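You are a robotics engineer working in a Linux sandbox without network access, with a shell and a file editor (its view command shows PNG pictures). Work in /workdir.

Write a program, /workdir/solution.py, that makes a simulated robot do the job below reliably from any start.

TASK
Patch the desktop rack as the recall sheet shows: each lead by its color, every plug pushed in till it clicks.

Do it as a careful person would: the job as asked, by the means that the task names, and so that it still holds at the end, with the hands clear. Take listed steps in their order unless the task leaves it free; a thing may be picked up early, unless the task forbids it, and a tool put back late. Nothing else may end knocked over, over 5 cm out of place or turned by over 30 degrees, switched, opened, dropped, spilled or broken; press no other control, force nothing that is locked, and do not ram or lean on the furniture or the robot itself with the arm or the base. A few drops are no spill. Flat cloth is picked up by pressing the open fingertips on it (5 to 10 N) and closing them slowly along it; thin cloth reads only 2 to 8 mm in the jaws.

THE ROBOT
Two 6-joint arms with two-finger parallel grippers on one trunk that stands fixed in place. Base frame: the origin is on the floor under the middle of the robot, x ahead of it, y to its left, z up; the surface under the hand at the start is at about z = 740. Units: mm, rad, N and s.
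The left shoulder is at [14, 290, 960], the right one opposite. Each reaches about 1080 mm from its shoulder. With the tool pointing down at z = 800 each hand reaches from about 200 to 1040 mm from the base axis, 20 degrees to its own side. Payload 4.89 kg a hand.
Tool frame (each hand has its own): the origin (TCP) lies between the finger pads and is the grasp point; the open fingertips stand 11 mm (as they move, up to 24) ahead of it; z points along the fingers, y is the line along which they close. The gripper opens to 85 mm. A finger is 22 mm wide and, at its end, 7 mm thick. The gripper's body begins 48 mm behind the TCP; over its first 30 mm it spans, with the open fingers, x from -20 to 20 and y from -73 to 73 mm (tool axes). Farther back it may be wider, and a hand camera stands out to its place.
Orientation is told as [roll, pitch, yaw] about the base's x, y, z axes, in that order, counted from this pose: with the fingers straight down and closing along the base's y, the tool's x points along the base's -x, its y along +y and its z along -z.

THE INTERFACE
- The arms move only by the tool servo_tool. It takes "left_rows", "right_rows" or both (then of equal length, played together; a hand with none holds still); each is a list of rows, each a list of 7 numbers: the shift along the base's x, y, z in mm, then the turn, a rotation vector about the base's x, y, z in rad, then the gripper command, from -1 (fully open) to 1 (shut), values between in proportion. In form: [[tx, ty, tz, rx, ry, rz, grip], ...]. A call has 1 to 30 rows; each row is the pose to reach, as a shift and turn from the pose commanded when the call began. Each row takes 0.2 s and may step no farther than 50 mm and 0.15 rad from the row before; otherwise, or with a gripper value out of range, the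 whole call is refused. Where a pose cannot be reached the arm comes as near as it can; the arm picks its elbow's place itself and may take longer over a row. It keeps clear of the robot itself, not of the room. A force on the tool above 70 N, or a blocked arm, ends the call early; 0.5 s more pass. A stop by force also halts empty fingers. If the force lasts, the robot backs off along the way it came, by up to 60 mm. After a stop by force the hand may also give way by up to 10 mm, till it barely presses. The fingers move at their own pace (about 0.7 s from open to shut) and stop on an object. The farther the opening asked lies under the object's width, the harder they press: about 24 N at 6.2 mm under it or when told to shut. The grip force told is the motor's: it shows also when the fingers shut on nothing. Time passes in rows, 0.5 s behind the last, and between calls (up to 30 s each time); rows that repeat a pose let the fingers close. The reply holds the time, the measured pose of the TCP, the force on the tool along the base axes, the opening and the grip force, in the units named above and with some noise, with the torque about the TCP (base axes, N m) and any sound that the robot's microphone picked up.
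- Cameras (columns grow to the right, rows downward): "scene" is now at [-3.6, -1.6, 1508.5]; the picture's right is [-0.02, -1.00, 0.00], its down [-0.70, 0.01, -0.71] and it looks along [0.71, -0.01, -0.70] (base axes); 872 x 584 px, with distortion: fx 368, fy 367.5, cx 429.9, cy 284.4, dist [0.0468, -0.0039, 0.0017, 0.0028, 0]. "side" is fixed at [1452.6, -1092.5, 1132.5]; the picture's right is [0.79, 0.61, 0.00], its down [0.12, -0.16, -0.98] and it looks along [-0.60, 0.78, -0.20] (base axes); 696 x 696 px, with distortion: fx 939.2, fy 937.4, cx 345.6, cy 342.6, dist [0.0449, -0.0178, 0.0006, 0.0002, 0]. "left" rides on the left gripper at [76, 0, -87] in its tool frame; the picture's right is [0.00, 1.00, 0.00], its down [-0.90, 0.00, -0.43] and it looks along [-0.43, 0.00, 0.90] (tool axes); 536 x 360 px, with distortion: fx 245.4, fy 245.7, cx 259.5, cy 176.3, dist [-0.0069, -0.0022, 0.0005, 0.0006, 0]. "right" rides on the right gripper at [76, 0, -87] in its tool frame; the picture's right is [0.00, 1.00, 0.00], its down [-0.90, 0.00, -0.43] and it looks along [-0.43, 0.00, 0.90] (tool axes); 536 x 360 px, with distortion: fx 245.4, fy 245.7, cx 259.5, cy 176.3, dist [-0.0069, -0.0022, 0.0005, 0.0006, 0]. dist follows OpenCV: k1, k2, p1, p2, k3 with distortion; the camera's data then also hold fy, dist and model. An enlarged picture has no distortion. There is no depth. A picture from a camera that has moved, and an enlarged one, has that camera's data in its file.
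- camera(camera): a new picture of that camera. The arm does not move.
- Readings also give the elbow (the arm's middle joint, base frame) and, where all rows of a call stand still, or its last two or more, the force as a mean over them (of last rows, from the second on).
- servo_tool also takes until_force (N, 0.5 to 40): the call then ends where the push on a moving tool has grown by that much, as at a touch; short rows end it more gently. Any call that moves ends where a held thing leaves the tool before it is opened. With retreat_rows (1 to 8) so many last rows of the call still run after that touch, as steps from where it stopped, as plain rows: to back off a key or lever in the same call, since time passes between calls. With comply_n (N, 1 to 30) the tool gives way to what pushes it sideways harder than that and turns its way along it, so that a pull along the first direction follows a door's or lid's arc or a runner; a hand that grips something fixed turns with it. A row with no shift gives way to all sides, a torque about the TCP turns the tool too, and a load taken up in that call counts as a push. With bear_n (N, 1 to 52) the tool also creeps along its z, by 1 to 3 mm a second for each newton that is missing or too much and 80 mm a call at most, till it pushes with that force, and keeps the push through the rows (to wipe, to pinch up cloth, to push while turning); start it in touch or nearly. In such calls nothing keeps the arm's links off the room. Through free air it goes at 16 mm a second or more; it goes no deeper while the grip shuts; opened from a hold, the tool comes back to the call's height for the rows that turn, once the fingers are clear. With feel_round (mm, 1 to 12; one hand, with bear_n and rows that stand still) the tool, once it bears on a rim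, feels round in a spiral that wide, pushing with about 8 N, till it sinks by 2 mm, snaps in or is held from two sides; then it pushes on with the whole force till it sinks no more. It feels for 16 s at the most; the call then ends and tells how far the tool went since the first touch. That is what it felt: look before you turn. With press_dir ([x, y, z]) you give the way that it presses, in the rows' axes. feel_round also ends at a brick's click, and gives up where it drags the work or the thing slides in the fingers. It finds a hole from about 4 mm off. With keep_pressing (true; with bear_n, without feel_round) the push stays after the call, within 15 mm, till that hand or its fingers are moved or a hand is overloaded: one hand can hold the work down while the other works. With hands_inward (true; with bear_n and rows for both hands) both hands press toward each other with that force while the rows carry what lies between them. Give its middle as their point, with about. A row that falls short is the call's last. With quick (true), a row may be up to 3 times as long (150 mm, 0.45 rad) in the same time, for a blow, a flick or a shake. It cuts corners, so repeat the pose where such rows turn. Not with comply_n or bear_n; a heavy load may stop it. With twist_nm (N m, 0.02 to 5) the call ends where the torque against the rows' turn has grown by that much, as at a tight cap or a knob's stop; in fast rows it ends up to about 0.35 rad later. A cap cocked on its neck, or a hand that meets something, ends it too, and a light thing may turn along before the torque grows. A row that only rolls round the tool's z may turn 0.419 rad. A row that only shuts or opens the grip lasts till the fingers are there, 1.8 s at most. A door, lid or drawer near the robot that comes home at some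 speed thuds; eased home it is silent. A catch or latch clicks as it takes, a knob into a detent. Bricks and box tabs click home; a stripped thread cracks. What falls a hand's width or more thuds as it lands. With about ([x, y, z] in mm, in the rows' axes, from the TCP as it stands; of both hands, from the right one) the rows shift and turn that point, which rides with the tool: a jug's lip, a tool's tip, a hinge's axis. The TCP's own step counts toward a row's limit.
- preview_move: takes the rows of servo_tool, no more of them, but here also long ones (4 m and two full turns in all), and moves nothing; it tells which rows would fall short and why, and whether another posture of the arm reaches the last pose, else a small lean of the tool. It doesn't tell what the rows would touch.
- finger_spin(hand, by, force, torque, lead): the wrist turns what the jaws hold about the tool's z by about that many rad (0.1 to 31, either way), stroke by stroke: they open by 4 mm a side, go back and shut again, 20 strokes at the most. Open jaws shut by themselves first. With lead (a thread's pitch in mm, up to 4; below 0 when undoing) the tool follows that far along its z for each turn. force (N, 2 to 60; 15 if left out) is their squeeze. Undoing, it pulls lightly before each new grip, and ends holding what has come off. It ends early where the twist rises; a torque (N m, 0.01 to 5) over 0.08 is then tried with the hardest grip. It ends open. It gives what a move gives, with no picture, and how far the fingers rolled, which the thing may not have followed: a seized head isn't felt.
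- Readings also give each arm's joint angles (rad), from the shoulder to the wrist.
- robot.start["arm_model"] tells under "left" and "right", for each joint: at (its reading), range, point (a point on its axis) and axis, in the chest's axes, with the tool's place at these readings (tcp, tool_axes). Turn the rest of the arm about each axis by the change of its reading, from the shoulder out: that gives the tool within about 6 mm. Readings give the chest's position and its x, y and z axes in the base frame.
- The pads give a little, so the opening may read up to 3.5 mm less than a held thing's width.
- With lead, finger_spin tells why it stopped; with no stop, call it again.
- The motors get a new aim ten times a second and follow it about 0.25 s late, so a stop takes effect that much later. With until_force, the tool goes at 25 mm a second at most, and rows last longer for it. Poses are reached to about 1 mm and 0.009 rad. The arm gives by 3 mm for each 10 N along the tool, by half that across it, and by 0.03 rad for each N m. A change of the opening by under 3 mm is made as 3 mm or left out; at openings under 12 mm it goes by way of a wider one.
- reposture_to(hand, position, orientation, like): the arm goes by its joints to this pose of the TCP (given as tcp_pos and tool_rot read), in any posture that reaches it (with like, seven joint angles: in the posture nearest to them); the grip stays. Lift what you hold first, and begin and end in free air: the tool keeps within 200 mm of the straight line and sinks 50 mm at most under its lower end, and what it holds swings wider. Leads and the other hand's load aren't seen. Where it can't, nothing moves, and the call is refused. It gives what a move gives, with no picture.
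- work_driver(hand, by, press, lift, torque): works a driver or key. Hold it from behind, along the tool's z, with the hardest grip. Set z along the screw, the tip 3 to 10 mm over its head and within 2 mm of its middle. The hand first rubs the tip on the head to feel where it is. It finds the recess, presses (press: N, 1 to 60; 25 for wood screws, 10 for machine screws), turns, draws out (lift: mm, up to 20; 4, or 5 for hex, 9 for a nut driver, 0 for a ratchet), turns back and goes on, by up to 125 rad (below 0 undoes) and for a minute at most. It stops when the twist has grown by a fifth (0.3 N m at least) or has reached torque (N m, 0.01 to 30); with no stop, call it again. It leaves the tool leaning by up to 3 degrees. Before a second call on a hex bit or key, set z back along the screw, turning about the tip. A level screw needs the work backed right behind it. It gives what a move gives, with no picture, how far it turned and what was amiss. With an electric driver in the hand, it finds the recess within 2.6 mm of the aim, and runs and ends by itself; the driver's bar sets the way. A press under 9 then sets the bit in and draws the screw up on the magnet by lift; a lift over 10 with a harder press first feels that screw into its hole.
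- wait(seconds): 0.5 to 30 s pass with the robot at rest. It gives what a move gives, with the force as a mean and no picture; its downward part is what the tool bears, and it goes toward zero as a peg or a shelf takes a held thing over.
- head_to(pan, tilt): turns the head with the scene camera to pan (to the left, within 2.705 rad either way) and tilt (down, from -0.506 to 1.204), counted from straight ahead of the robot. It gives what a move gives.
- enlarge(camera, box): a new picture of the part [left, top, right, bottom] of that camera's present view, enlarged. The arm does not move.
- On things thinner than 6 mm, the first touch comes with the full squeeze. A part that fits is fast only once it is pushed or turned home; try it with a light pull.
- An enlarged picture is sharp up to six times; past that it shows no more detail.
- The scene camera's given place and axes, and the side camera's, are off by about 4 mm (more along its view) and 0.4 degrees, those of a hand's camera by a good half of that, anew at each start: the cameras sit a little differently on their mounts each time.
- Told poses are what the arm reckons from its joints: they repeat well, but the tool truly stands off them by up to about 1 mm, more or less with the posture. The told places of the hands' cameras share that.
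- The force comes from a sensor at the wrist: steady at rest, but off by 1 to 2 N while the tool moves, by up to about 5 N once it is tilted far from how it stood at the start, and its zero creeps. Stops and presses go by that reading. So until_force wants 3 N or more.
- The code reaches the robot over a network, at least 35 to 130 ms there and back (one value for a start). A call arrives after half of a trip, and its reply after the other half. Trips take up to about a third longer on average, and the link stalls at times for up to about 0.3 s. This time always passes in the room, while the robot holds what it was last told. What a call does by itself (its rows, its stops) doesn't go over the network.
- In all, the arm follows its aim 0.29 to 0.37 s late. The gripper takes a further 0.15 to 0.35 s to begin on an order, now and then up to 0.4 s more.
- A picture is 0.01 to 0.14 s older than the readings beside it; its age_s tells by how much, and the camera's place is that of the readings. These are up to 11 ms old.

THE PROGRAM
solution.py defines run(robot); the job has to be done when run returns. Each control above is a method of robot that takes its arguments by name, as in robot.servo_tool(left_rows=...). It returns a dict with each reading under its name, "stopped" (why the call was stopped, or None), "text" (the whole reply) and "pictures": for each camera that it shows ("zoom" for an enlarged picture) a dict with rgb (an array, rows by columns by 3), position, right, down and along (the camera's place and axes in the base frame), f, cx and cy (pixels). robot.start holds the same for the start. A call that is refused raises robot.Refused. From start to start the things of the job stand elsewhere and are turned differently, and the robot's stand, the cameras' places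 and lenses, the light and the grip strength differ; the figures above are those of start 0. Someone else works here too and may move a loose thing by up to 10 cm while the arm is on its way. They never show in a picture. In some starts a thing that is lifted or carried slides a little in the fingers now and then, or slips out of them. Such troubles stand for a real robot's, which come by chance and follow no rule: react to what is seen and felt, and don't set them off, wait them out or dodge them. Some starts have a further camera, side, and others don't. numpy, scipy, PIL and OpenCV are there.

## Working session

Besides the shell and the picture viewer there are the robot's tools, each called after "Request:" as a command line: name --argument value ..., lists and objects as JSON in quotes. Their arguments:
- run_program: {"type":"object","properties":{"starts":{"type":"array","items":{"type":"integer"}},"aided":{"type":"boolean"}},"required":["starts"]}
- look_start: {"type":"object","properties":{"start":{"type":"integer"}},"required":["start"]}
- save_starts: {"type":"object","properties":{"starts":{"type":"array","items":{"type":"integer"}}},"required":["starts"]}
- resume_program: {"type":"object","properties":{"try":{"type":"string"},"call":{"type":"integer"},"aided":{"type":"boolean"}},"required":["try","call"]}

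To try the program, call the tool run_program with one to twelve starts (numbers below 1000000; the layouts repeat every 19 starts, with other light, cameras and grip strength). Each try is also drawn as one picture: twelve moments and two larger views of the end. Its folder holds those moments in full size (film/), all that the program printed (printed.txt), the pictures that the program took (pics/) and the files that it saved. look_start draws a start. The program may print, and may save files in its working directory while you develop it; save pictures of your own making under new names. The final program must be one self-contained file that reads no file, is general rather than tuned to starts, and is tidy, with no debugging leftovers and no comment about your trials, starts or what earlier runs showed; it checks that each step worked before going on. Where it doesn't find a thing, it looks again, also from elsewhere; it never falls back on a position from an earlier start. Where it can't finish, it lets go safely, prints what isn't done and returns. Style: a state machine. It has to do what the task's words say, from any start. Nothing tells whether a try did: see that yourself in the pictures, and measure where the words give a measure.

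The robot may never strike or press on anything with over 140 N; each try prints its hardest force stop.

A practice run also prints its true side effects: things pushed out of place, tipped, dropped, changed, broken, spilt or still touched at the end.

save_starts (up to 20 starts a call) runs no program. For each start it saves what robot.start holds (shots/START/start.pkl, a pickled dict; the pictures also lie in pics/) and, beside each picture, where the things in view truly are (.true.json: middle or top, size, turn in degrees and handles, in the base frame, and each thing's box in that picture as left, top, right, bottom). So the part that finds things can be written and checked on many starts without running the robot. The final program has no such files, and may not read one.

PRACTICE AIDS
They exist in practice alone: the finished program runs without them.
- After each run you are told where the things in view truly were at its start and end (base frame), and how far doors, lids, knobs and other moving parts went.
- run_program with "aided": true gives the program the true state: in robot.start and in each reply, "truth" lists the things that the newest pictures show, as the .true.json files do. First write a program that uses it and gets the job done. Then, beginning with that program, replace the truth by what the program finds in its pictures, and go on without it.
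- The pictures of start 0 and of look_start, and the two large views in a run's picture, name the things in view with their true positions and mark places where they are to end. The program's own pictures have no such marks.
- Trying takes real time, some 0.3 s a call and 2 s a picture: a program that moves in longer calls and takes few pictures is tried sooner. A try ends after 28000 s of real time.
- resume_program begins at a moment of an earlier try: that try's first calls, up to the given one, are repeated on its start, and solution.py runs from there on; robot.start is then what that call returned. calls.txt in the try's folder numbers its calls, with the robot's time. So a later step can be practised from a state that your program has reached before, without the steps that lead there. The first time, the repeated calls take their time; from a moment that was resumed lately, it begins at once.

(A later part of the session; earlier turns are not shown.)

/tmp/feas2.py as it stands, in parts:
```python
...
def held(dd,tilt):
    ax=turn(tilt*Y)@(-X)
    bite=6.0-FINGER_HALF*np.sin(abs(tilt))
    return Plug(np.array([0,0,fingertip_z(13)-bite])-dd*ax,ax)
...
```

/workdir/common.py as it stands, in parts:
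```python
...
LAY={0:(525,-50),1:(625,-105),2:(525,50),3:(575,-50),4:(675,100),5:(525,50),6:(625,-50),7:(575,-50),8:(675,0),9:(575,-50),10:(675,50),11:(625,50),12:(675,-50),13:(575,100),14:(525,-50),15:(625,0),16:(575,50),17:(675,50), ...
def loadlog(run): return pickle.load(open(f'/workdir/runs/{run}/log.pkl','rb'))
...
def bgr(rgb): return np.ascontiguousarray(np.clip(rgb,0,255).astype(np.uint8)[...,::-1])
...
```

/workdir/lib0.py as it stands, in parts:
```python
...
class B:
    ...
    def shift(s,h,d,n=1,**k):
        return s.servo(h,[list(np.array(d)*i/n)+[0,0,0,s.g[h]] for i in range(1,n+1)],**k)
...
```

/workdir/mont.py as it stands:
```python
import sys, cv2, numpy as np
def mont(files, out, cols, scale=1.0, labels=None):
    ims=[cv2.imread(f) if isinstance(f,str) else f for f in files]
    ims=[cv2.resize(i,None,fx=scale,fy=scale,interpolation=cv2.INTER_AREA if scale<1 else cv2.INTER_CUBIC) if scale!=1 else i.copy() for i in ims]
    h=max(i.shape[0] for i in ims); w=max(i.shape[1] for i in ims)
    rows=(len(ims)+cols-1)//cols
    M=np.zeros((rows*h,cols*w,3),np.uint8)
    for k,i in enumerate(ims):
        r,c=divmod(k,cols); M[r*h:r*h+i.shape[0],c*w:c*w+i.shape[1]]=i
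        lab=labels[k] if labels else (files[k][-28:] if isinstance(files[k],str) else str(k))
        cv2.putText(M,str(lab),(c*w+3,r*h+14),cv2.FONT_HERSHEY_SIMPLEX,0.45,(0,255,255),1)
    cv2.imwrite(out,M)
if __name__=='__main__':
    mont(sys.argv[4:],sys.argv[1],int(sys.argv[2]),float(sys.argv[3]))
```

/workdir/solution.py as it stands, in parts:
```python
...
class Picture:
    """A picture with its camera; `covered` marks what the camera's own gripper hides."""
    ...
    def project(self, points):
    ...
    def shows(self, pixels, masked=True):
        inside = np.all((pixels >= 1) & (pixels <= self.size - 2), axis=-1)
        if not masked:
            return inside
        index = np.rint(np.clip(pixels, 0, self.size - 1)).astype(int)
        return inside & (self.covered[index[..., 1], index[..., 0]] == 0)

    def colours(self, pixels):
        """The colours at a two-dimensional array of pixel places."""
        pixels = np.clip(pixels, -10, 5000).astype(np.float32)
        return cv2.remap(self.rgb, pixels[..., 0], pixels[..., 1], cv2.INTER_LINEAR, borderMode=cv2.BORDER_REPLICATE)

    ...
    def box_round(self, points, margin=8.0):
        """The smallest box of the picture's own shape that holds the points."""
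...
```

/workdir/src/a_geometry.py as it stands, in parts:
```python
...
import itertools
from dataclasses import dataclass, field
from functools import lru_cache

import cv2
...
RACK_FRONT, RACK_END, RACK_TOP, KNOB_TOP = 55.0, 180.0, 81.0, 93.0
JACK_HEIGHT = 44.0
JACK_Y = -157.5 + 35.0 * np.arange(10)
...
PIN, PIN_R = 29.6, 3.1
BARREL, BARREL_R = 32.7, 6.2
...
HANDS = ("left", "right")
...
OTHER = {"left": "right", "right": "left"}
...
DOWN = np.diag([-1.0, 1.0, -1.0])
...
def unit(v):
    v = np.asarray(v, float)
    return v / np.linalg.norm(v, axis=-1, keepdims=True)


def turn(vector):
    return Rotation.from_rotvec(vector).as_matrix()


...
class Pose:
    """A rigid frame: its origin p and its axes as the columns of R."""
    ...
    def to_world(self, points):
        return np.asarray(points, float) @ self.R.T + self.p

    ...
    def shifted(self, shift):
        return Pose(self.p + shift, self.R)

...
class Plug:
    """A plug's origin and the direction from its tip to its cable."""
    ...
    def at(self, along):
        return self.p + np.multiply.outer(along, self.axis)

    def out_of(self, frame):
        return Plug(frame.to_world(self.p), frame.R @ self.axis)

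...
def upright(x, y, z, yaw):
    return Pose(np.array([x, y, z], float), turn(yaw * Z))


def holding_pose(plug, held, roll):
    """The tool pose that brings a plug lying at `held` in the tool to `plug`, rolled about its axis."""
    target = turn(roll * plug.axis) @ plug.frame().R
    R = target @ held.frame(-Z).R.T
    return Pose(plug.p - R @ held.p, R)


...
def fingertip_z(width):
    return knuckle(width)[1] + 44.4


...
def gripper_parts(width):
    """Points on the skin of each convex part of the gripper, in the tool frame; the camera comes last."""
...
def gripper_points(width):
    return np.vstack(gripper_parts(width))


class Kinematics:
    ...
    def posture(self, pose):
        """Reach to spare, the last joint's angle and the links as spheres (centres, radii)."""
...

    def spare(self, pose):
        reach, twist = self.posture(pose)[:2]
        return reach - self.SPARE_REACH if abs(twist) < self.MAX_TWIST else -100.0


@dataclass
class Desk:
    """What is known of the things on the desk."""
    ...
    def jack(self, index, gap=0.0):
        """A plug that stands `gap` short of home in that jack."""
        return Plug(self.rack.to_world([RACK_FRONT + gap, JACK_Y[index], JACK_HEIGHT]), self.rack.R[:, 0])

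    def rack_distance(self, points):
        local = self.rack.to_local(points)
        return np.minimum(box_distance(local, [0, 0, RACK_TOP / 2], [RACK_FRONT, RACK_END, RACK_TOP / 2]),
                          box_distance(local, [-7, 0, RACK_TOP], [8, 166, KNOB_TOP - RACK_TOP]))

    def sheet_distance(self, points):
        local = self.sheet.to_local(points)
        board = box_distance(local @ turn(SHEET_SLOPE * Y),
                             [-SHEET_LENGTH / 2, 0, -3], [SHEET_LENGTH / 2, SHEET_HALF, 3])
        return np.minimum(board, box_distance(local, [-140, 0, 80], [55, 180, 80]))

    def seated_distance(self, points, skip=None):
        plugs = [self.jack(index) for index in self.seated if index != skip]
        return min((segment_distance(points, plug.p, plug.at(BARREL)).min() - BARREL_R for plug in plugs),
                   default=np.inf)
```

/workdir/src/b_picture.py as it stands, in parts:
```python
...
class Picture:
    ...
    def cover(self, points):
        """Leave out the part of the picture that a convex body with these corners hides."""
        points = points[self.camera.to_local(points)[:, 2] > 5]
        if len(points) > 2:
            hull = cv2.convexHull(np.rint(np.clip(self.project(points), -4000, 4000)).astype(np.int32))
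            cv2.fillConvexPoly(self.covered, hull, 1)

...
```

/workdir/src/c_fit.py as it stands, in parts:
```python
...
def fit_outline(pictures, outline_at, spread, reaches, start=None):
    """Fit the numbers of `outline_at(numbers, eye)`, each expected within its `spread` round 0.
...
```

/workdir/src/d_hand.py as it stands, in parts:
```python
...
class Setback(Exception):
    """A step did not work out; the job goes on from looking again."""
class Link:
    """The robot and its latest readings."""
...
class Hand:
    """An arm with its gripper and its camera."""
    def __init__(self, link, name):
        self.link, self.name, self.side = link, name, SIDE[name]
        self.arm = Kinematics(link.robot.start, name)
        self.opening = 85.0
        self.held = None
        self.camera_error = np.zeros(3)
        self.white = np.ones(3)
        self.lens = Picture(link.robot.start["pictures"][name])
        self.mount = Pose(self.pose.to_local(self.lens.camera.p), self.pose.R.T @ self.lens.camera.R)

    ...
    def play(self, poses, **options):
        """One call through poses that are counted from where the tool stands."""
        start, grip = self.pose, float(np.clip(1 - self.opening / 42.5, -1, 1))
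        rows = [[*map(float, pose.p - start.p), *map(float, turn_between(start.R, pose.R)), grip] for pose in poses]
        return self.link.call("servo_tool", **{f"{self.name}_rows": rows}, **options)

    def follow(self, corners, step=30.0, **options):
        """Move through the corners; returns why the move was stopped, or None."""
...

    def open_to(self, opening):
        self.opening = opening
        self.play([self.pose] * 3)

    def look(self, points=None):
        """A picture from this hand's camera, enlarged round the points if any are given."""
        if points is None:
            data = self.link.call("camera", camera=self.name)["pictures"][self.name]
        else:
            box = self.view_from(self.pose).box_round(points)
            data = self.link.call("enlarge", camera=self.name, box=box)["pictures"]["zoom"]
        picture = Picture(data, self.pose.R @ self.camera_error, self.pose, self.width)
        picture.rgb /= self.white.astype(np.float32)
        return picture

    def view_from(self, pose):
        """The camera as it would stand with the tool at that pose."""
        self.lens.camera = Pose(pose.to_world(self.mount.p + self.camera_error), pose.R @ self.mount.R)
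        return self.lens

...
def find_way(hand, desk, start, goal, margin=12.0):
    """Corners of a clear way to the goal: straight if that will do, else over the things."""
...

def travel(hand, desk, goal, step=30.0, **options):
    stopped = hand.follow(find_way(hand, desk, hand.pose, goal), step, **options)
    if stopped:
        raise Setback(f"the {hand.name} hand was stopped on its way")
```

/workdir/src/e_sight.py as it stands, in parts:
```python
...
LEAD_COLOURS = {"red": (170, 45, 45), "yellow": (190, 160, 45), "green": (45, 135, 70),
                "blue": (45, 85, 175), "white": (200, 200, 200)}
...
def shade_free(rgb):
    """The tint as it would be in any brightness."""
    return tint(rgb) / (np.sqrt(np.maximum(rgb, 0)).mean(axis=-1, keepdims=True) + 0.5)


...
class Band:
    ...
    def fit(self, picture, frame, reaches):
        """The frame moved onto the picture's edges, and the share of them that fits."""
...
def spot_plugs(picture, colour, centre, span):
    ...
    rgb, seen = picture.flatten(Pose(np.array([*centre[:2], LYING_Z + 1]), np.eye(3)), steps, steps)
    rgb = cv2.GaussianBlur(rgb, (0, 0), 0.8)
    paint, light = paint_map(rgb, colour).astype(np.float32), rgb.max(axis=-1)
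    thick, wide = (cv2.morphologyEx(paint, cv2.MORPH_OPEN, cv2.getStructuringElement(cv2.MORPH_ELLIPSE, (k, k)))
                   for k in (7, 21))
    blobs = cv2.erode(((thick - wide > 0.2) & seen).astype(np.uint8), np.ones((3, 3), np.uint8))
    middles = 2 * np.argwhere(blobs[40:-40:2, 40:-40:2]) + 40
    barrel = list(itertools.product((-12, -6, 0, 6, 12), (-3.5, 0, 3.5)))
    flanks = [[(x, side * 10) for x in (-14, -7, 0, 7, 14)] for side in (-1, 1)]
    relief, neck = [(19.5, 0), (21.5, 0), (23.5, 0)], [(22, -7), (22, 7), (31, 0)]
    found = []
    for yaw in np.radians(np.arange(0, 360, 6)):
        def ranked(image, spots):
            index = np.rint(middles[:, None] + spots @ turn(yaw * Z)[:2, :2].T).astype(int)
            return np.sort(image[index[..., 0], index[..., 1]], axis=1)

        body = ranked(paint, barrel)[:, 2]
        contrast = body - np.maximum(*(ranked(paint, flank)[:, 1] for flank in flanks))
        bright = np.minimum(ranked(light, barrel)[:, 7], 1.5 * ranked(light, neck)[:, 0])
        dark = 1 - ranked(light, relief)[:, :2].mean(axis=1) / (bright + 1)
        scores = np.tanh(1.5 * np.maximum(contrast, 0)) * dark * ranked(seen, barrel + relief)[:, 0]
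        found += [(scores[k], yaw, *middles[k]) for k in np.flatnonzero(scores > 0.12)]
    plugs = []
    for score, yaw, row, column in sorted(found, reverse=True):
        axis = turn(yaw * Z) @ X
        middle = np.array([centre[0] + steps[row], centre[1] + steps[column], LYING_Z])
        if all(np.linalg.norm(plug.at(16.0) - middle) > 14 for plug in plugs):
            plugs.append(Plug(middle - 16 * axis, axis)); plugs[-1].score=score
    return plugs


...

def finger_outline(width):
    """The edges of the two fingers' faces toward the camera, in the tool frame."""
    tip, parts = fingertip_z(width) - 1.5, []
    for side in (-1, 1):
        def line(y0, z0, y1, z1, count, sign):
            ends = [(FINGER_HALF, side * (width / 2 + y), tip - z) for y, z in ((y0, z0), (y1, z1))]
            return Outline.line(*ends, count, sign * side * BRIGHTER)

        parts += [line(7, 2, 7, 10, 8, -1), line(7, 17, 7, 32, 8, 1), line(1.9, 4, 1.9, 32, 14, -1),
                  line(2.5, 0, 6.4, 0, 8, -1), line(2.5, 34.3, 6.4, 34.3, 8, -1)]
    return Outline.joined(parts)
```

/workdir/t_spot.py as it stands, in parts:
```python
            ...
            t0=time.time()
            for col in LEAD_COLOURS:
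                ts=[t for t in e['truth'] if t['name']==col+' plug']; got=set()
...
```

```bash
cd /workdir && python3 - <<'EOF'
p='/workdir/src/e_sight.py'; s=open(p).read()
s=s.replace("flanks = [[(x, side * 10) for x in (-14, -7, 0, 7, 14)] for side in (-1, 1)]","left, right = (list(itertools.product((-14, -7, 0, 7, 14), (side * 10, side * 17))) for side in (-1, 1))")
s=s.replace('''        body = ranked(paint, barrel)[:, 2]
        contrast = body - np.maximum(*(ranked(paint, flank)[:, 1] for flank in flanks))
''','''        beside = [ranked(paint, left)[:, 3], ranked(paint, right)[:, 3], ranked(paint, left + right)[:, 13]]
        contrast = ranked(paint, barrel)[:, 2] - np.max(beside, axis=0)
''')
open(p,'w').write(s)
s=open('t_spot.py').read()
s=s.replace("for col in LEAD_COLOURS:","for col in (['white'] if e['hand']=='left' else ['white','green']):")
open('t_spot.py','w').write(s)
EOF
python3 t_spot.py; cat > t_v.py <<'EOF'
from common import *
ims=[]
for run,n in (('009_start5',16),('009_start22',17),('009_start7',17),('009_start5',27),('009_start22',28),('009_start1',28)):
    e=loadlog(run)[n]; ims.append(bgr(e['data']['rgb']))
mont(ims,'view/m.png',3,1.15)
EOF
python3 t_v.py
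```

```text
008_start0 6 tray 0.8 FALSE-white 0.91/0.39@[927. 367.] w 0.77/0.85 w 0.70/0.85
008_start0 16 tray2 0.8 w 0.78/0.83 w 0.74/0.97 FALSE-white 0.14/0.46@[807. 427.]
008_start0 17 tray 1.6 FALSE-white 0.46/0.54@[ 757. -265.] FALSE-white 0.41/0.38@[ 734. -336.] FALSE-white 0.31/0.45@[ 737. -263.] g 0.63/0.79 g 0.62/0.82 FALSE-green 0.15/0.46@[ 760. -464.]
008_start0 27 tray2 1.4 FALSE-white 0.45/0.53@[ 757. -266.] FALSE-white 0.40/0.33@[ 738. -337.] FALSE-white 0.35/0.32@[ 694. -337.] g 0.27/0.94 FALSE-green 0.15/0.49@[ 861. -340.]
009_start1 7 tray 1.0 w 0.70/0.88 w 0.67/0.94 FALSE-white 0.15/0.38@[765. 255.]
009_start1 17 tray2 0.8 w 0.67/0.95 w 0.66/0.88 FALSE-white 0.22/0.28@[930. 321.]
009_start1 18 tray 1.6 FALSE-white 0.77/0.48@[1031. -537.] FALSE-white 0.34/0.41@[1005. -306.] FALSE-white 0.33/0.61@[ 940. -324.] g 0.66/0.83 g 0.64/0.82
009_start1 28 tray2 1.4 FALSE-white 0.20/0.44@[ 830. -403.] FALSE-white 0.20/0.56@[ 929. -350.] FALSE-white 0.20/0.54@[ 916. -228.] g 0.70/0.80 g 0.69/0.82
009_start5 6 tray 0.9 w 0.78/0.84 w 0.77/0.87 FALSE-white 0.14/0.41@[632. 236.]
009_start5 16 tray2 0.8 FALSE-white 0.44/0.88@[808. 279.] FALSE-white 0.28/0.47@[629. 238.] FALSE-white 0.26/0.43@[937. 489.] MISS-white[765.0, 176.0, 784.0] MISS-white[782.0, 288.0, 752.0]
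009_start5 17 tray 1.6 FALSE-white 0.23/0.37@[ 671. -252.] FALSE-white 0.18/0.46@[ 725. -250.] FALSE-white 0.18/0.63@[ 683. -181.] g 0.65/0.79 g 0.62/0.79
009_start5 27 tray2 1.7 FALSE-white 0.32/0.33@[ 732. -322.] FALSE-white 0.25/0.49@[ 861. -322.] FALSE-white 0.20/0.36@[ 670. -252.] g 0.55/0.85 g 0.55/0.74 FALSE-green 0.48/0.36@[ 757. -341.]
009_start7 7 tray 1.1 w 0.72/0.80 w 0.71/0.90 FALSE-white 0.68/0.18@[981. 429.]
009_start7 17 tray2 1.0 w 0.70/0.82 w 0.70/0.91 FALSE-white 0.22/0.63@[802. 310.]
009_start7 18 tray 1.9 FALSE-white 0.74/0.28@[ 975. -201.] FALSE-white 0.28/0.47@[ 920. -420.] FALSE-white 0.23/0.59@[ 790. -280.] g 0.64/0.78 g 0.63/0.80 FALSE-green 0.15/0.44@[ 811. -479.]
009_start7 28 tray2 2.8 FALSE-white 0.19/0.32@[ 806. -354.] FALSE-white 0.18/0.45@[ 780. -341.] FALSE-white 0.17/0.37@[ 978. -520.] g 0.64/0.78 g 0.64/0.82 FALSE-green 0.13/0.43@[ 811. -437.]
009_start22 7 tray 0.9 FALSE-white 0.79/0.35@[982. 426.] w 0.64/0.87 w 0.59/0.88
009_start22 17 tray2 1.2 w 0.61/0.83 w 0.56/0.90 FALSE-white 0.51/0.65@[759. 281.]
009_start22 18 tray 1.8 FALSE-white 0.50/0.36@[ 977. -564.] FALSE-white 0.26/0.46@[ 778. -363.] FALSE-white 0.20/0.59@[ 730. -298.] g 0.59/0.87 g 0.59/0.90 FALSE-green 0.12/0.39@[ 836. -484.]
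009_start22 28 tray2 1.5 FALSE-white 0.38/0.43@[ 935. -334.] FALSE-white 0.32/0.51@[ 781. -366.] FALSE-white 0.23/0.57@[ 730. -299.] g 0.56/0.81 FALSE-green 0.13/0.49@[ 889. -358.]
```

View /workdir/view/m.png

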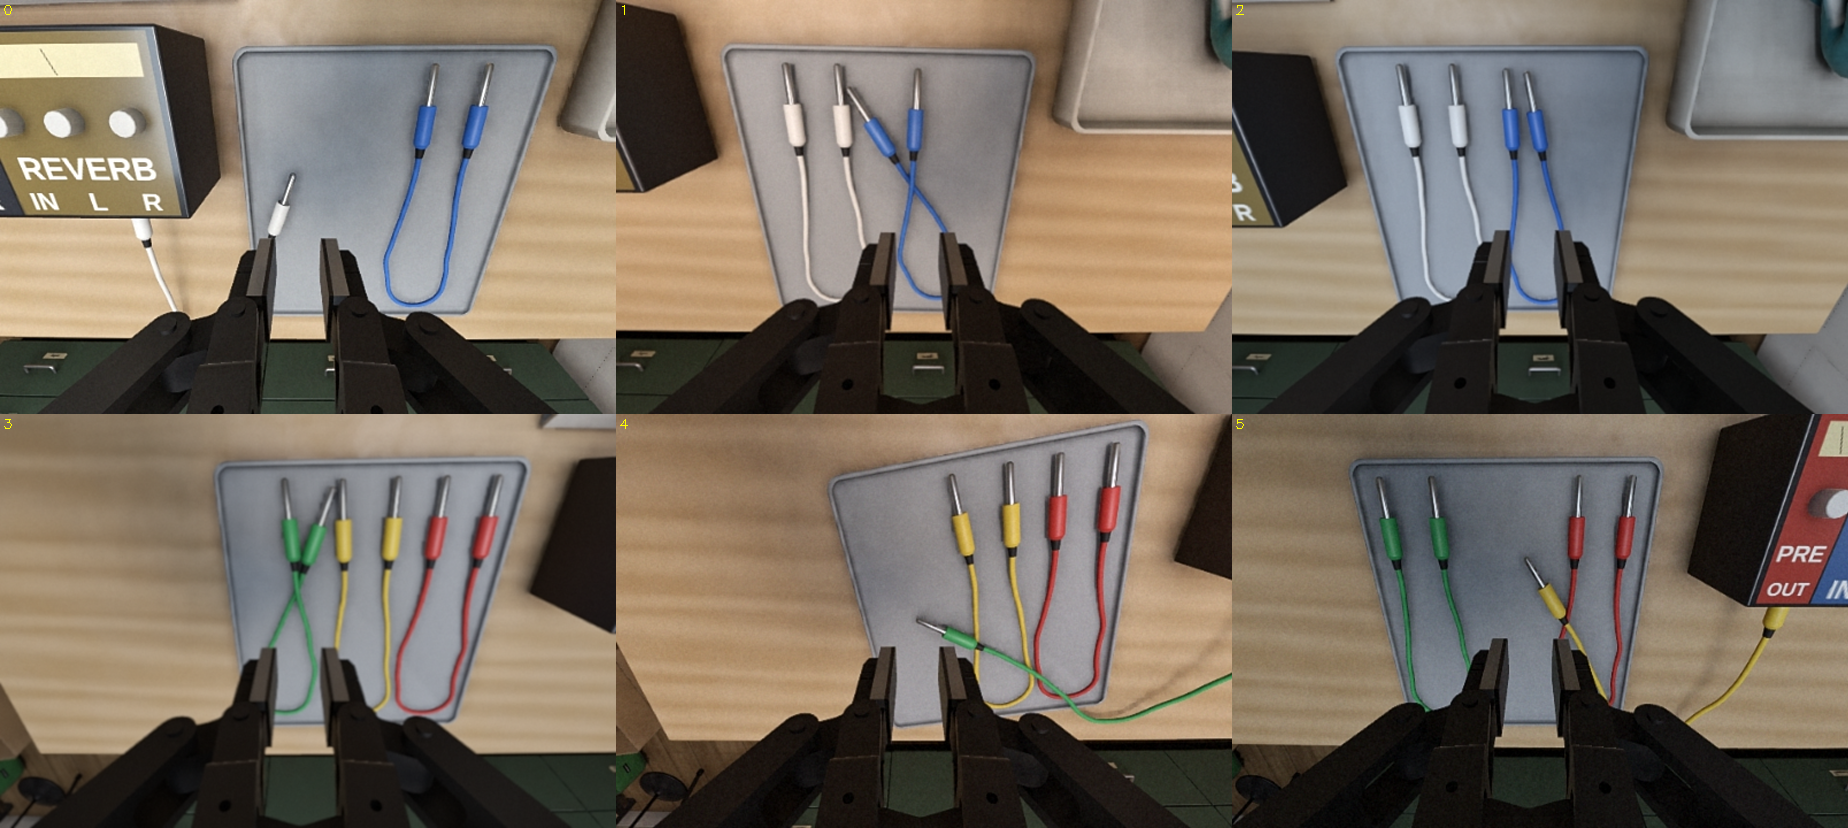

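```bash
cd /workdir
cat > build.py <<'EOF'
import sys,glob
final='--final' in sys.argv
parts=sorted(glob.glob('/workdir/src/[a-y]_*.py'))
src='\n\n'.join(open(f).read().strip('\n')+'\n' for f in parts)
if final:
    src='\n'.join(l for l in src.split('\n') if not l.rstrip().endswith('#D'))
else:
    for extra in ['/workdir/debug.py']+[a for a in sys.argv[1:] if a.endswith('.py')]:
        src+='\n\n'+open(extra).read()
open('/workdir/solution.py','w').write(src)
compile(src,'solution.py','exec')
print(len(src.split('\n')),'lines')
EOF
cat > debug.py <<'EOF'
import pickle, sys, traceback
np.set_printoptions(suppress=True, precision=1, linewidth=200)
LOG=[]; CUR={'calls':0,'pics':0}
def D(*a):
    print(f"[{CUR['calls']} t{CUR.get('time',0):.0f} p{len(LOG)-1}]",*[round(float(x),2) if isinstance(x,(float,np.floating)) else x for x in a])
def PL(p): return f"<{p.p} yaw {np.degrees(np.arctan2(p.axis[1],p.axis[0])):.1f} pitch {np.degrees(np.arcsin(p.axis[2])):.1f}>"
def HL(h): return f"<d {-h.p@h.axis+ (h.axis[2]*fingertip_z(12)):.1f} y {h.p[1]:.2f} depth {fingertip_z(12)-(h.p[2]-h.p[0]/h.axis[0]*h.axis[2]):.1f} tilt {np.degrees(np.arcsin(h.axis[2])):.1f} yaw {np.degrees(h.axis[1]):.1f}>"
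def RK(r): return f"<{r.p} {np.degrees(np.arctan2(r.R[1,0],r.R[0,0])):.2f}>"
_call=Link.call
def call(self,control,**a):
    r=_call(self,control,**a); CUR['calls']+=1; CUR['time']=r.get('time',0)
    if control in('camera','enlarge'):
        n=a['camera']; d=dict(r['pictures']['zoom' if control=='enlarge' else n]); rgb=d.pop('rgb')
        d['jpg']=cv2.imencode('.jpg',np.ascontiguousarray(rgb[...,2::-1]),[1,95])[1]
        f=sys._getframe(2)
        e=dict(tag=f.f_code.co_name,data=d,hand=n,call=CUR['calls'],truth=r.get('truth'))
        if n in HANDS: e.update(p=np.array(r.get(n+'_tcp_pos',self.readings[n+'_tcp_pos'])),R=Rotation.from_euler('xyz',self.readings[n+'_tool_rot']).as_matrix()@DOWN,width=self.readings[n+'_width'])
        LOG.append(e)
    else:
        extra=[l for l in r['text'].split('\n') if not l.startswith(('left_','right_','time','chest','head'))]
        if r.get('stopped') or extra: D('  reply:',r.get('stopped'),'|',' '.join(extra)[:200])
    return r
Link.call=call
_run=run
def run(robot):
    try: _run(robot)
    except Exception: traceback.print_exc(file=sys.stdout)
    finally: pickle.dump(LOG,open('log.pkl','wb'))
EOF
python3 - <<'EOF'
p='/workdir/src/e_sight.py'; s=open(p).read()
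s=s.replace("plugs.append(Plug(middle - 16 * axis, axis)); plugs[-1].score=score","plugs.append(Plug(middle - 16 * axis, axis))\n            plugs[-1].score = score  #D")
s=s.replace('''def finger_outline(width):''','''def gap_at(picture, desk, jack, colour):
    """How far a plug of that colour stands out of the jack; None if none is made out there."""
    home, gaps = desk.jack(jack), np.arange(-3.0, 26.0, 0.5)

    def sampled(spots):
        points = [home.at(gaps + along) + up * Z + across * desk.rack.R[:, 1] for along, up, across in spots]
        pixels = picture.project(np.array(points))
        return picture.colours(pixels), picture.shows(pixels).all(axis=0)

    barrel, barrel_seen = sampled([(along, 5, across) for along in (25, 28, 31) for across in (-2, 2)])
    relief, relief_seen = sampled([(along, 3, 0) for along in (36, 38, 40)])
    cable, _ = sampled([(43.5, 2, 0)])
    bright = np.minimum(np.sort(barrel.max(axis=2), axis=0)[0], cable[0].max(axis=1))
    dark = (1 - relief.max(axis=(0, 2)) / (bright + 1)) * barrel_seen * relief_seen
    best = dark > max(0.3, 0.85 * dark.max())
    if not best.any():
        return None
    paints = shade_free(np.array(list(LEAD_COLOURS.values()), float))
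    seen = shade_free(np.median(barrel[:, dark.argmax()], axis=0))
    if list(LEAD_COLOURS)[np.linalg.norm(paints - seen, axis=1).argmin()] != colour:
        return None
    return float(np.median(gaps[best]))


def finger_outline(width):''')
open(p,'w').write(s)
p='/workdir/src/a_geometry.py'; s=open(p).read()
s=s.replace("from dataclasses import dataclass, field\n","from dataclasses import dataclass, field\nfrom enum import Enum, auto\n")
s=s.replace('''    def rack_distance(self, points):''','''    def rack_corners(self):
        return self.rack.to_world(list(itertools.product((-56, 54), (-RACK_END, RACK_END), (0, RACK_TOP))))

    def rack_distance(self, points):''')
s=s.replace('''    def seated_distance(self, points, skip=None):
        plugs = [self.jack(index) for index in self.seated if index != skip]
''','''    def seated_distance(self, points):
        plugs = [self.jack(index) for index in self.seated]
''')
s=s.replace('''
    def spare(self, pose):
        reach, twist = self.posture(pose)[:2]
        return reach - self.SPARE_REACH if abs(twist) < self.MAX_TWIST else -100.0
''','')
open(p,'w').write(s)
p='/workdir/src/d_hand.py'; s=open(p).read()
s=s.replace("        self.white = np.ones(3)\n","        self.calibrated = False\n")
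a=s.index("    def look(self, points=None):"); b=s.index("    def view_from")
s=s[:a]+'''    def look(self, points=None, bare=False):
        """A picture from this hand's camera, enlarged round the points if any are given.

        Unless it is wanted bare, what the gripper hides is left out."""
        if points is None:
            data = self.link.call("camera", camera=self.name)["pictures"][self.name]
        else:
            box = self.view_from(self.pose).box_round(points)
            data = self.link.call("enlarge", camera=self.name, box=box)["pictures"]["zoom"]
        picture = Picture(data, self.pose.R @ self.camera_error)
        if not bare:
            self.cover_in(picture)
        return picture

    def cover_in(self, picture):
        for part in gripper_parts(round(self.width))[:-1]:
            picture.cover(self.pose.to_world(part))

    def calibrate(self):
        """Find how the camera sits on its mount from where it sees the open fingers."""
        outline = finger_outline(85.0).out_of(self.pose)
        picture, tool = self.look(outline.points, bare=True), self.pose
        fits = [fit_outline([picture], lambda error, eye: outline.out_of(Pose(-tool.R @ error, np.eye(3))),
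                            [3, 3, 3], (4, 2, 1, 0.5, 0.3), np.array(start, float))
                for start in ((0, 0, 0), (3, 0, -3), (-3, 0, 3), (3, 0, 3), (-3, 0, -3))]
        error, share = max(fits, key=lambda fit: fit[1])
        D('calibrate', self.name, error, share)  #D
        if share > 0.6:
            self.camera_error, self.calibrated = self.camera_error + error, True

'''+s[b:]
s=s.replace('''    def open_to(self, opening):
        self.opening = opening
        self.play([self.pose] * 3)
''','''    def shift(self, by, step=10.0, **options):
        return self.follow([self.pose.shifted(by)], step, **options)

    def rest(self):
        """The force on the tool once it stands still."""
        self.play([self.pose] * 2)
        return self.force

    def ease(self, free):
        """Give way until the force is nearly that of the free tool."""
        push = self.pose.R.T @ (self.rest() - free)
        self.shift(self.pose.R @ (push * [0.25, 0.2, 0.3]))

    def open_to(self, opening):
        if opening != self.opening:
            self.opening = opening
            self.play([self.pose] * 4)
''')
s=s.replace('''def travel(hand, desk, goal, step=30.0, **options):
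    stopped = hand.follow(find_way(hand, desk, hand.pose, goal), step, **options)
    if stopped:
        raise Setback(f"the {hand.name} hand was stopped on its way")''','''def travel(hand, desk, goal, step=30.0, **options):
    if hand.follow(find_way(hand, desk, hand.pose, goal), step, **options):
        raise Setback(f"the {hand.name} hand was stopped on its way")
    if np.linalg.norm(hand.pose.p - goal.p) > 8:
        raise Setback(f"the {hand.name} hand did not get where it should")''')
open(p,'w').write(s)
EOF
cat > src/f_plan.py <<'EOF'
# ---------------------------------------------------------------- choosing grips

READY_GAP = 34.5
LOOK_HEIGHT = 56.0
CLEARANCE = 7.5
PIN_GRIP = -15.0


@dataclass
class Grip:
    """How a hand takes a plug: where it comes to lie in the tool, and the hand's roll about it."""
    hand: Hand
    held: Plug
    roll: float
    cost: float

    @property
    def thickness(self):
        return 2 * (PIN_R if self.held.p @ self.held.axis > 0 else BARREL_R)

    @property
    def opening(self):
        return round(self.thickness + CLEARANCE)

    def pose(self, plug):
        return holding_pose(plug, self.held, self.roll)

    def away(self, plug):
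        """The way by which the hand comes and leaves, square to the plug."""
        back = -self.pose(plug).R[:, 2]
        return unit(back - (back @ plug.axis) * plug.axis)


def held_at(along, tilt, depth, flipped=False):
    """A plug gripped `along` its axis and `depth` above the fingertips; the hand tilts toward its tip."""
    axis = turn(tilt * Y) @ -X
    if flipped:
        axis = axis * [-1, 1, 1]
    return Plug((fingertip_z(2 * BARREL_R) - depth) * Z - along * axis, axis)


def strain(hand, desk, pose, width):
    """0 for a pose with room and reach to spare, more as they get scarce, infinite without them."""
    reach, twist, spheres, radii = hand.arm.posture(pose)
    shares = [(reach - hand.arm.SPARE_REACH) / 25, (hand.arm.MAX_TWIST - abs(twist)) / 0.2]
    if min(shares) >= 0:
        points = pose.to_world(gripper_points(round(width)))
        shares += [(desk.rack_distance(points).min() - 1) / 5, (desk.seated_distance(points) - 1) / 4,
                   (desk.sheet_distance(points).min() - 10) / 20,
                   ((desk.sheet_distance(spheres) - radii).min() - 8) / 25]
    return np.inf if min(shares) < 0 else 2 * sum(max(0.0, 1 - share) ** 2 for share in shares)


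def cheapest(options):
    return min((option for option in options if option and option.cost < np.inf),
               key=lambda option: option.cost, default=None)


def insertion(hand, desk, held, jack, last_gap=0.0):
    """The best roll for pushing a plug held like this into the jack, or None."""
    def rolled(roll):
        ready, home = (holding_pose(desk.jack(jack, gap), held, roll) for gap in (READY_GAP, last_gap))
        cost = (roll / 0.45) ** 2 + strain(hand, desk, ready, 13)
        return Grip(hand, held, roll, cost if cost == np.inf else cost + strain(hand, desk, home, 20))

    return cheapest(rolled(-hand.side * roll) for roll in np.radians([0, 8, 15, 21, 26, 30]))


def pick_up(hand, desk, plug, along, tilt, flipped=False):
    """The best roll for taking a lying plug at that place and tilt, or None."""
    def rolled(roll):
        depth = BARREL_R - 0.5 - 9 * abs(np.sin(tilt)) - 15 * abs(np.sin(roll))
        grip = Grip(hand, held_at(along, tilt, depth, flipped), roll, 0.0)
        grip.cost = (tilt / 0.25) ** 2 + (roll / 0.14) ** 2 + strain(hand, desk, grip.pose(plug), grip.opening)
        return grip

    return cheapest(rolled(roll) for roll in np.radians([0, 5, -5, 9, -9, 12, -12, 15, -15, 18, -18]))


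BARREL_GRIPS = list(itertools.product((22.0, 25.0, 28.0, 31.0), np.radians([0, 5, 9, 13, 16])))


def rear_cost(along):
    return ((along - 22) / 9) ** 2


def direct_grip(hand, desk, plug, jack):
    """The best grip with which this hand both takes the plug and pushes it in, or None."""
    options = []
    for along, tilt in BARREL_GRIPS:
        push = insertion(hand, desk, held_at(along, tilt, 4.5), jack)
        grip = push and pick_up(hand, desk, plug, along, tilt)
        if grip:
            grip.cost += push.cost + rear_cost(along)
            options.append(grip)
    return cheapest(options)


def taking_over(hand, desk, jack):
    """The best grip for pushing into the jack, for a hand that is handed the plug, or None."""
    options = []
    for along, tilt in BARREL_GRIPS:
        push = insertion(hand, desk, held_at(along, tilt, 6.5), jack)
        if push:
            push.cost += rear_cost(along) + (tilt / 0.3) ** 2
            options.append(push)
    return cheapest(options)


@dataclass
class Meeting:
    """Where one hand, holding the pin, hands the plug to the other."""
    plug: Plug
    giver: Grip
    taker: Grip
    cost: float


def meeting(giver, taker, desk, jack):
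    """The best place in front of the rack for a hand-over between these grips, or None."""
    options = []
    for y, gap, roll in itertools.product(np.arange(-180.0, 181.0, 30), (40.0, 25.0), np.radians([40, 52])):
        plug = Plug(desk.rack.to_world([RACK_FRONT + gap, y, JACK_HEIGHT + 70]), desk.rack.R[:, 0])
        grips = [Grip(grip.hand, grip.held, -grip.hand.side * roll, 0.0) for grip in (giver, taker)]
        cost = sum(strain(grip.hand, desk, grip.pose(plug), 26) for grip in grips)
        options.append(Meeting(plug, *grips, cost + ((y - JACK_Y[jack]) / 200) ** 2 + (40 - gap) / 40 + roll / 4))
    return cheapest(options)


@dataclass
class Plan:
    """The first grip on a lying plug, and the other hand's grip if it is to be handed over."""
    first: Grip
    second: Grip
    cost: float


def plan_for(hands, desk, plug, jack):
    """The best way to bring a lying plug into its jack, or None."""
    options = []
    for hand in hands.values():
        grip = direct_grip(hand, desk, plug, jack)
        options.append(grip and Plan(grip, None, grip.cost))
    if cheapest(options) is None or cheapest(options).cost > 4:
        for hand in hands.values():
            first = cheapest(pick_up(hand, desk, plug, PIN_GRIP, tilt) for tilt in np.radians([0, 6, 12, 17]))
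            second = first and taking_over(hands[OTHER[hand.name]], desk, jack)
            place = second and meeting(first, second, desk, jack)
            options.append(place and Plan(first, second, first.cost + second.cost + place.cost + 3))
    return cheapest(options)
EOF
cat > t_plan.py <<'EOF'
from common import *
import json
st=pickle.load(open('shots/4/start.pkl','rb'))
class R: start=st
link=Link(R); H={n:Hand(link,n) for n in HANDS}
def gs(g): 
    h=g.held; return f"{g.hand.name[0]} d{-h.p@h.axis+h.axis[2]*fingertip_z(12):.0f} t{np.degrees(np.arcsin(h.axis[2])):.0f} r{np.degrees(g.roll):.0f}"
for lay in (0,3,1,11,4,8,10,12):
    sx,sy=LAY[lay]; rx={0:720,3:740,1:790,11:790}.get(lay,840)
    T=[]
    for f in glob.glob(f'shots/{lay}/pics/*.true.json'):
        t=json.load(open(f)); T+=t['things'] if isinstance(t,dict) else t
    desk=Desk(upright(rx,sy+(6 if lay==0 else 5 if lay==1 else 0),740,0),upright(sx+99,sy,740,0)); out=[]; t0=time.time()
    for col,js in (('red',(0,3)),('yellow',(1,4)),('green',(2,7)),('white',(8,5)),('blue',(9,6))):
        ps=sorted({tuple(t['centre']) for t in T if t['name']==col+' plug'},key=lambda c:abs(c[1]-sy))
        for k,j in enumerate(js):
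            if len(ps)<=k: out.append(f'{j}:unseen'); continue
            plug=Plug(np.array([ps[k][0]-6+k*50,ps[k][1],751.3]),X); pl=plan_for(H,desk,plug,j)
            out.append(f"{j}:None" if pl is None else f"{j}:[{gs(pl.first)}{' > '+gs(pl.second) if pl.second else ''} {pl.cost:.1f}]")
    print(lay,round(time.time()-t0),*out)
EOF
python3 t_plan.py
```

```text
0 8 0:[r d22 t0 r9 2.0] 3:[r d22 t0 r0 0.0] 1:[r d22 t0 r0 0.0] 4:[r d22 t0 r0 0.0] 2:[r d22 t0 r0 0.0] 7:[r d22 t0 r0 0.1] 8:[l d22 t0 r0 0.0] 5:[l d22 t0 r0 0.0] 9:[l d22 t0 r0 0.0] 6:[l d22 t0 r0 0.0]
3 8 0:[r d22 t0 r0 0.0] 3:[r d22 t0 r0 0.0] 1:[r d22 t0 r0 0.0] 4:[r d22 t0 r0 0.0] 2:[r d22 t0 r0 0.0] 7:[r d22 t0 r0 0.2] 8:[l d22 t0 r0 0.0] 5:[l d22 t0 r0 0.1] 9:[l d22 t0 r0 0.0] 6:[l d22 t0 r0 0.1]
1 6 0:[r d22 t0 r0 0.0] 3:[r d22 t0 r0 0.0] 1:[r d22 t0 r0 0.0] 4:[r d22 t0 r0 0.1] 2:[r d22 t0 r0 0.0] 7:[r d25 t5 r0 0.6] 8:[l d25 t5 r0 0.5] 5:[l d28 t5 r0 2.6] 9:[l d25 t5 r0 0.3] 6:[l d25 t5 r0 1.6]
11 7 0:[r d22 t0 r5 1.1] 3:[r d25 t5 r0 0.6] 1:[r d25 t5 r0 0.2] 4:[r d25 t5 r0 1.3] 2:[r d25 t5 r0 0.3] 7:[r d-15 t0 r0 > l d22 t0 r-0 3.2] 8:[l d22 t0 r0 0.0] 5:[l d25 t5 r0 0.3] 9:[l d22 t0 r0 0.0] 6:[l d22 t0 r0 0.1]
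4 5 0:[r d25 t9 r12 3.7] 3:None 1:[r d29 t9 r0 3.0] 4:[r d-15 t0 r0 > l d29 t5 r-30 5.8] 2:[r d32 t9 r0 4.6] 7:[r d-15 t0 r0 > l d26 t5 r-8 4.2] 8:[l d25 t5 r0 0.3] 5:[l d25 t5 r0 1.2] 9:[l d25 t5 r0 0.2] 6:[l d25 t5 r0 0.6]
8 5 0:[r d25 t5 r5 1.0] 3:[r d29 t9 r0 2.1] 1:[r d25 t5 r0 1.0] 4:[r d29 t9 r0 3.3] 2:[r d29 t9 r0 1.5] 7:[r d-15 t0 r0 > l d29 t9 r-15 4.8] 8:[l d25 t5 r0 1.0] 5:[l d29 t9 r0 3.3] 9:[l d25 t5 r0 0.6] 6:[l d29 t9 r0 2.1]
10 5 0:[r d22 t5 r5 1.4] 3:[r d32 t9 r0 3.9] 1:[r d29 t9 r0 1.8] 4:[r d32 t13 r0 5.9] 2:[r d29 t9 r0 2.5] 7:[r d-15 t0 r0 > l d26 t5 r-15 4.5] 8:[l d25 t5 r0 0.5] 5:[l d29 t9 r0 1.9] 9:[l d25 t5 r0 0.3] 6:[l d29 t9 r0 1.4]
12 5 0:[r d25 t5 r9 1.6] 3:[r d29 t9 r0 1.4] 1:[r d25 t5 r0 0.5] 4:[r d29 t9 r0 1.9] 2:[r d25 t5 r0 0.8] 7:[r d-15 t0 r0 > l d32 t13 r-15 6.0] 8:[l d29 t9 r0 1.8] 5:[l d32 t13 r0 5.9] 9:[l d22 t5 r0 1.0] 6:[l d32 t9 r0 3.9]
```

```bash
cd /workdir && cat > t_plan2.py <<'EOF'
from common import *
st=pickle.load(open('shots/4/start.pkl','rb'))
class R: start=st
link=Link(R); H={n:Hand(link,n) for n in HANDS}
for lay in (4,10,12):
    sx,sy=LAY[lay]; desk=Desk(upright(840,sy,740,0),upright(sx+99,sy,740,0))
    for j in range(2,7):
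        for h in H.values():
            res=[]
            for (d,t),r in itertools.product(BARREL_GRIPS,np.radians([0,8,15,21,26,30,36])):
                held=held_at(d,t,5); P0,P1=(holding_pose(desk.jack(j,g),held,-h.side*r) for g in (34.5,0))
                a=[h.arm.posture(P) for P in (P0,P1)]
                sh=min((desk.sheet_distance(x[2])-x[3]).min() for x in a); rk=desk.rack_distance(P1.to_world(gripper_points(20))).min()
                res.append((min(a[0][0]-8,sh-8,(rk-1)*6),round(a[0][0]),round(sh),round(rk,1),d,round(np.degrees(t)),round(np.degrees(r))))
            res.sort(reverse=True)
            if res[0][0]>-25: print(lay,j,h.name,[tuple(float(v) for v in r[1:]) for r in res[:2]])
EOF
python3 t_plan2.py
```

```text
4 2 left [(27.0, -6.0, -1.2, 28.0, 16.0, 15.0), (19.0, -7.0, -0.4, 25.0, 13.0, 15.0)]
4 2 right [(18.0, 73.0, 2.2, 31.0, 9.0, 36.0), (13.0, 62.0, 2.3, 31.0, 13.0, 21.0)]
4 3 left [(24.0, 14.0, 3.9, 28.0, 5.0, 36.0), (21.0, 12.0, 6.6, 31.0, 5.0, 36.0)]
4 3 right [(7.0, 55.0, 1.0, 31.0, 13.0, 26.0), (6.0, 64.0, 2.2, 31.0, 9.0, 36.0)]
4 4 left [(29.0, 36.0, 6.6, 31.0, 5.0, 36.0), (26.0, 27.0, 5.3, 28.0, 5.0, 30.0)]
4 4 right [(-2.0, 48.0, -0.5, 31.0, 13.0, 30.0), (-5.0, 55.0, -0.3, 28.0, 9.0, 36.0)]
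4 5 left [(36.0, 59.0, 6.6, 31.0, 5.0, 36.0), (39.0, 35.0, 6.0, 31.0, 9.0, 21.0)]
4 5 right [(-10.0, 39.0, -2.4, 31.0, 13.0, 36.0), (-15.0, 41.0, -1.5, 31.0, 16.0, 26.0)]
4 6 left [(41.0, 82.0, 6.6, 31.0, 5.0, 36.0), (41.0, 46.0, 7.2, 31.0, 9.0, 15.0)]
10 2 left [(12.0, -1.0, -0.3, 28.0, 9.0, 36.0), (10.0, -1.0, 2.2, 31.0, 9.0, 36.0)]
10 2 right [(27.0, 73.0, 4.0, 31.0, 9.0, 30.0), (23.0, 67.0, 4.0, 31.0, 13.0, 15.0)]
10 3 left [(21.0, 23.0, 2.2, 31.0, 9.0, 36.0), (15.0, 11.0, 4.0, 31.0, 9.0, 30.0)]
10 3 right [(16.0, 69.0, 4.0, 31.0, 9.0, 30.0), (19.0, 62.0, 2.3, 31.0, 13.0, 21.0)]
10 4 left [(26.0, 35.0, 4.0, 31.0, 9.0, 30.0), (21.0, 26.0, 5.1, 31.0, 9.0, 26.0)]
10 4 right [(11.0, 56.0, 2.2, 31.0, 9.0, 36.0), (13.0, 54.0, 1.0, 31.0, 13.0, 26.0)]
10 5 left [(32.0, 51.0, 5.1, 31.0, 9.0, 26.0), (33.0, 29.0, 4.0, 31.0, 13.0, 15.0)]
10 5 right [(1.0, 53.0, -0.3, 28.0, 9.0, 36.0), (0.0, 28.0, -0.4, 31.0, 16.0, 21.0)]
10 6 left [(35.0, 65.0, 6.0, 31.0, 9.0, 21.0), (33.0, 82.0, 6.6, 31.0, 5.0, 36.0)]
10 6 right [(-8.0, 16.0, -1.5, 31.0, 16.0, 26.0), (-11.0, 29.0, -0.5, 31.0, 13.0, 30.0)]
12 2 right [(39.0, 88.0, 6.6, 31.0, 5.0, 36.0), (44.0, 81.0, 6.0, 31.0, 9.0, 21.0)]
12 3 left [(-8.0, 16.0, -1.5, 31.0, 16.0, 26.0), (-11.0, 29.0, -0.5, 31.0, 13.0, 30.0)]
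12 3 right [(35.0, 65.0, 6.0, 31.0, 9.0, 21.0), (33.0, 82.0, 6.6, 31.0, 5.0, 36.0)]
12 4 left [(1.0, 53.0, -0.3, 28.0, 9.0, 36.0), (0.0, 28.0, -0.4, 31.0, 16.0, 21.0)]
12 4 right [(31.0, 51.0, 5.1, 31.0, 9.0, 26.0), (33.0, 29.0, 4.0, 31.0, 13.0, 15.0)]
12 5 left [(11.0, 56.0, 2.2, 31.0, 9.0, 36.0), (13.0, 54.0, 1.0, 31.0, 13.0, 26.0)]
12 5 right [(26.0, 35.0, 4.0, 31.0, 9.0, 30.0), (21.0, 26.0, 5.1, 31.0, 9.0, 26.0)]
12 6 left [(16.0, 69.0, 4.0, 31.0, 9.0, 30.0), (19.0, 62.0, 2.3, 31.0, 13.0, 21.0)]
12 6 right [(21.0, 23.0, 2.2, 31.0, 9.0, 36.0), (15.0, 11.0, 4.0, 31.0, 9.0, 30.0)]
```

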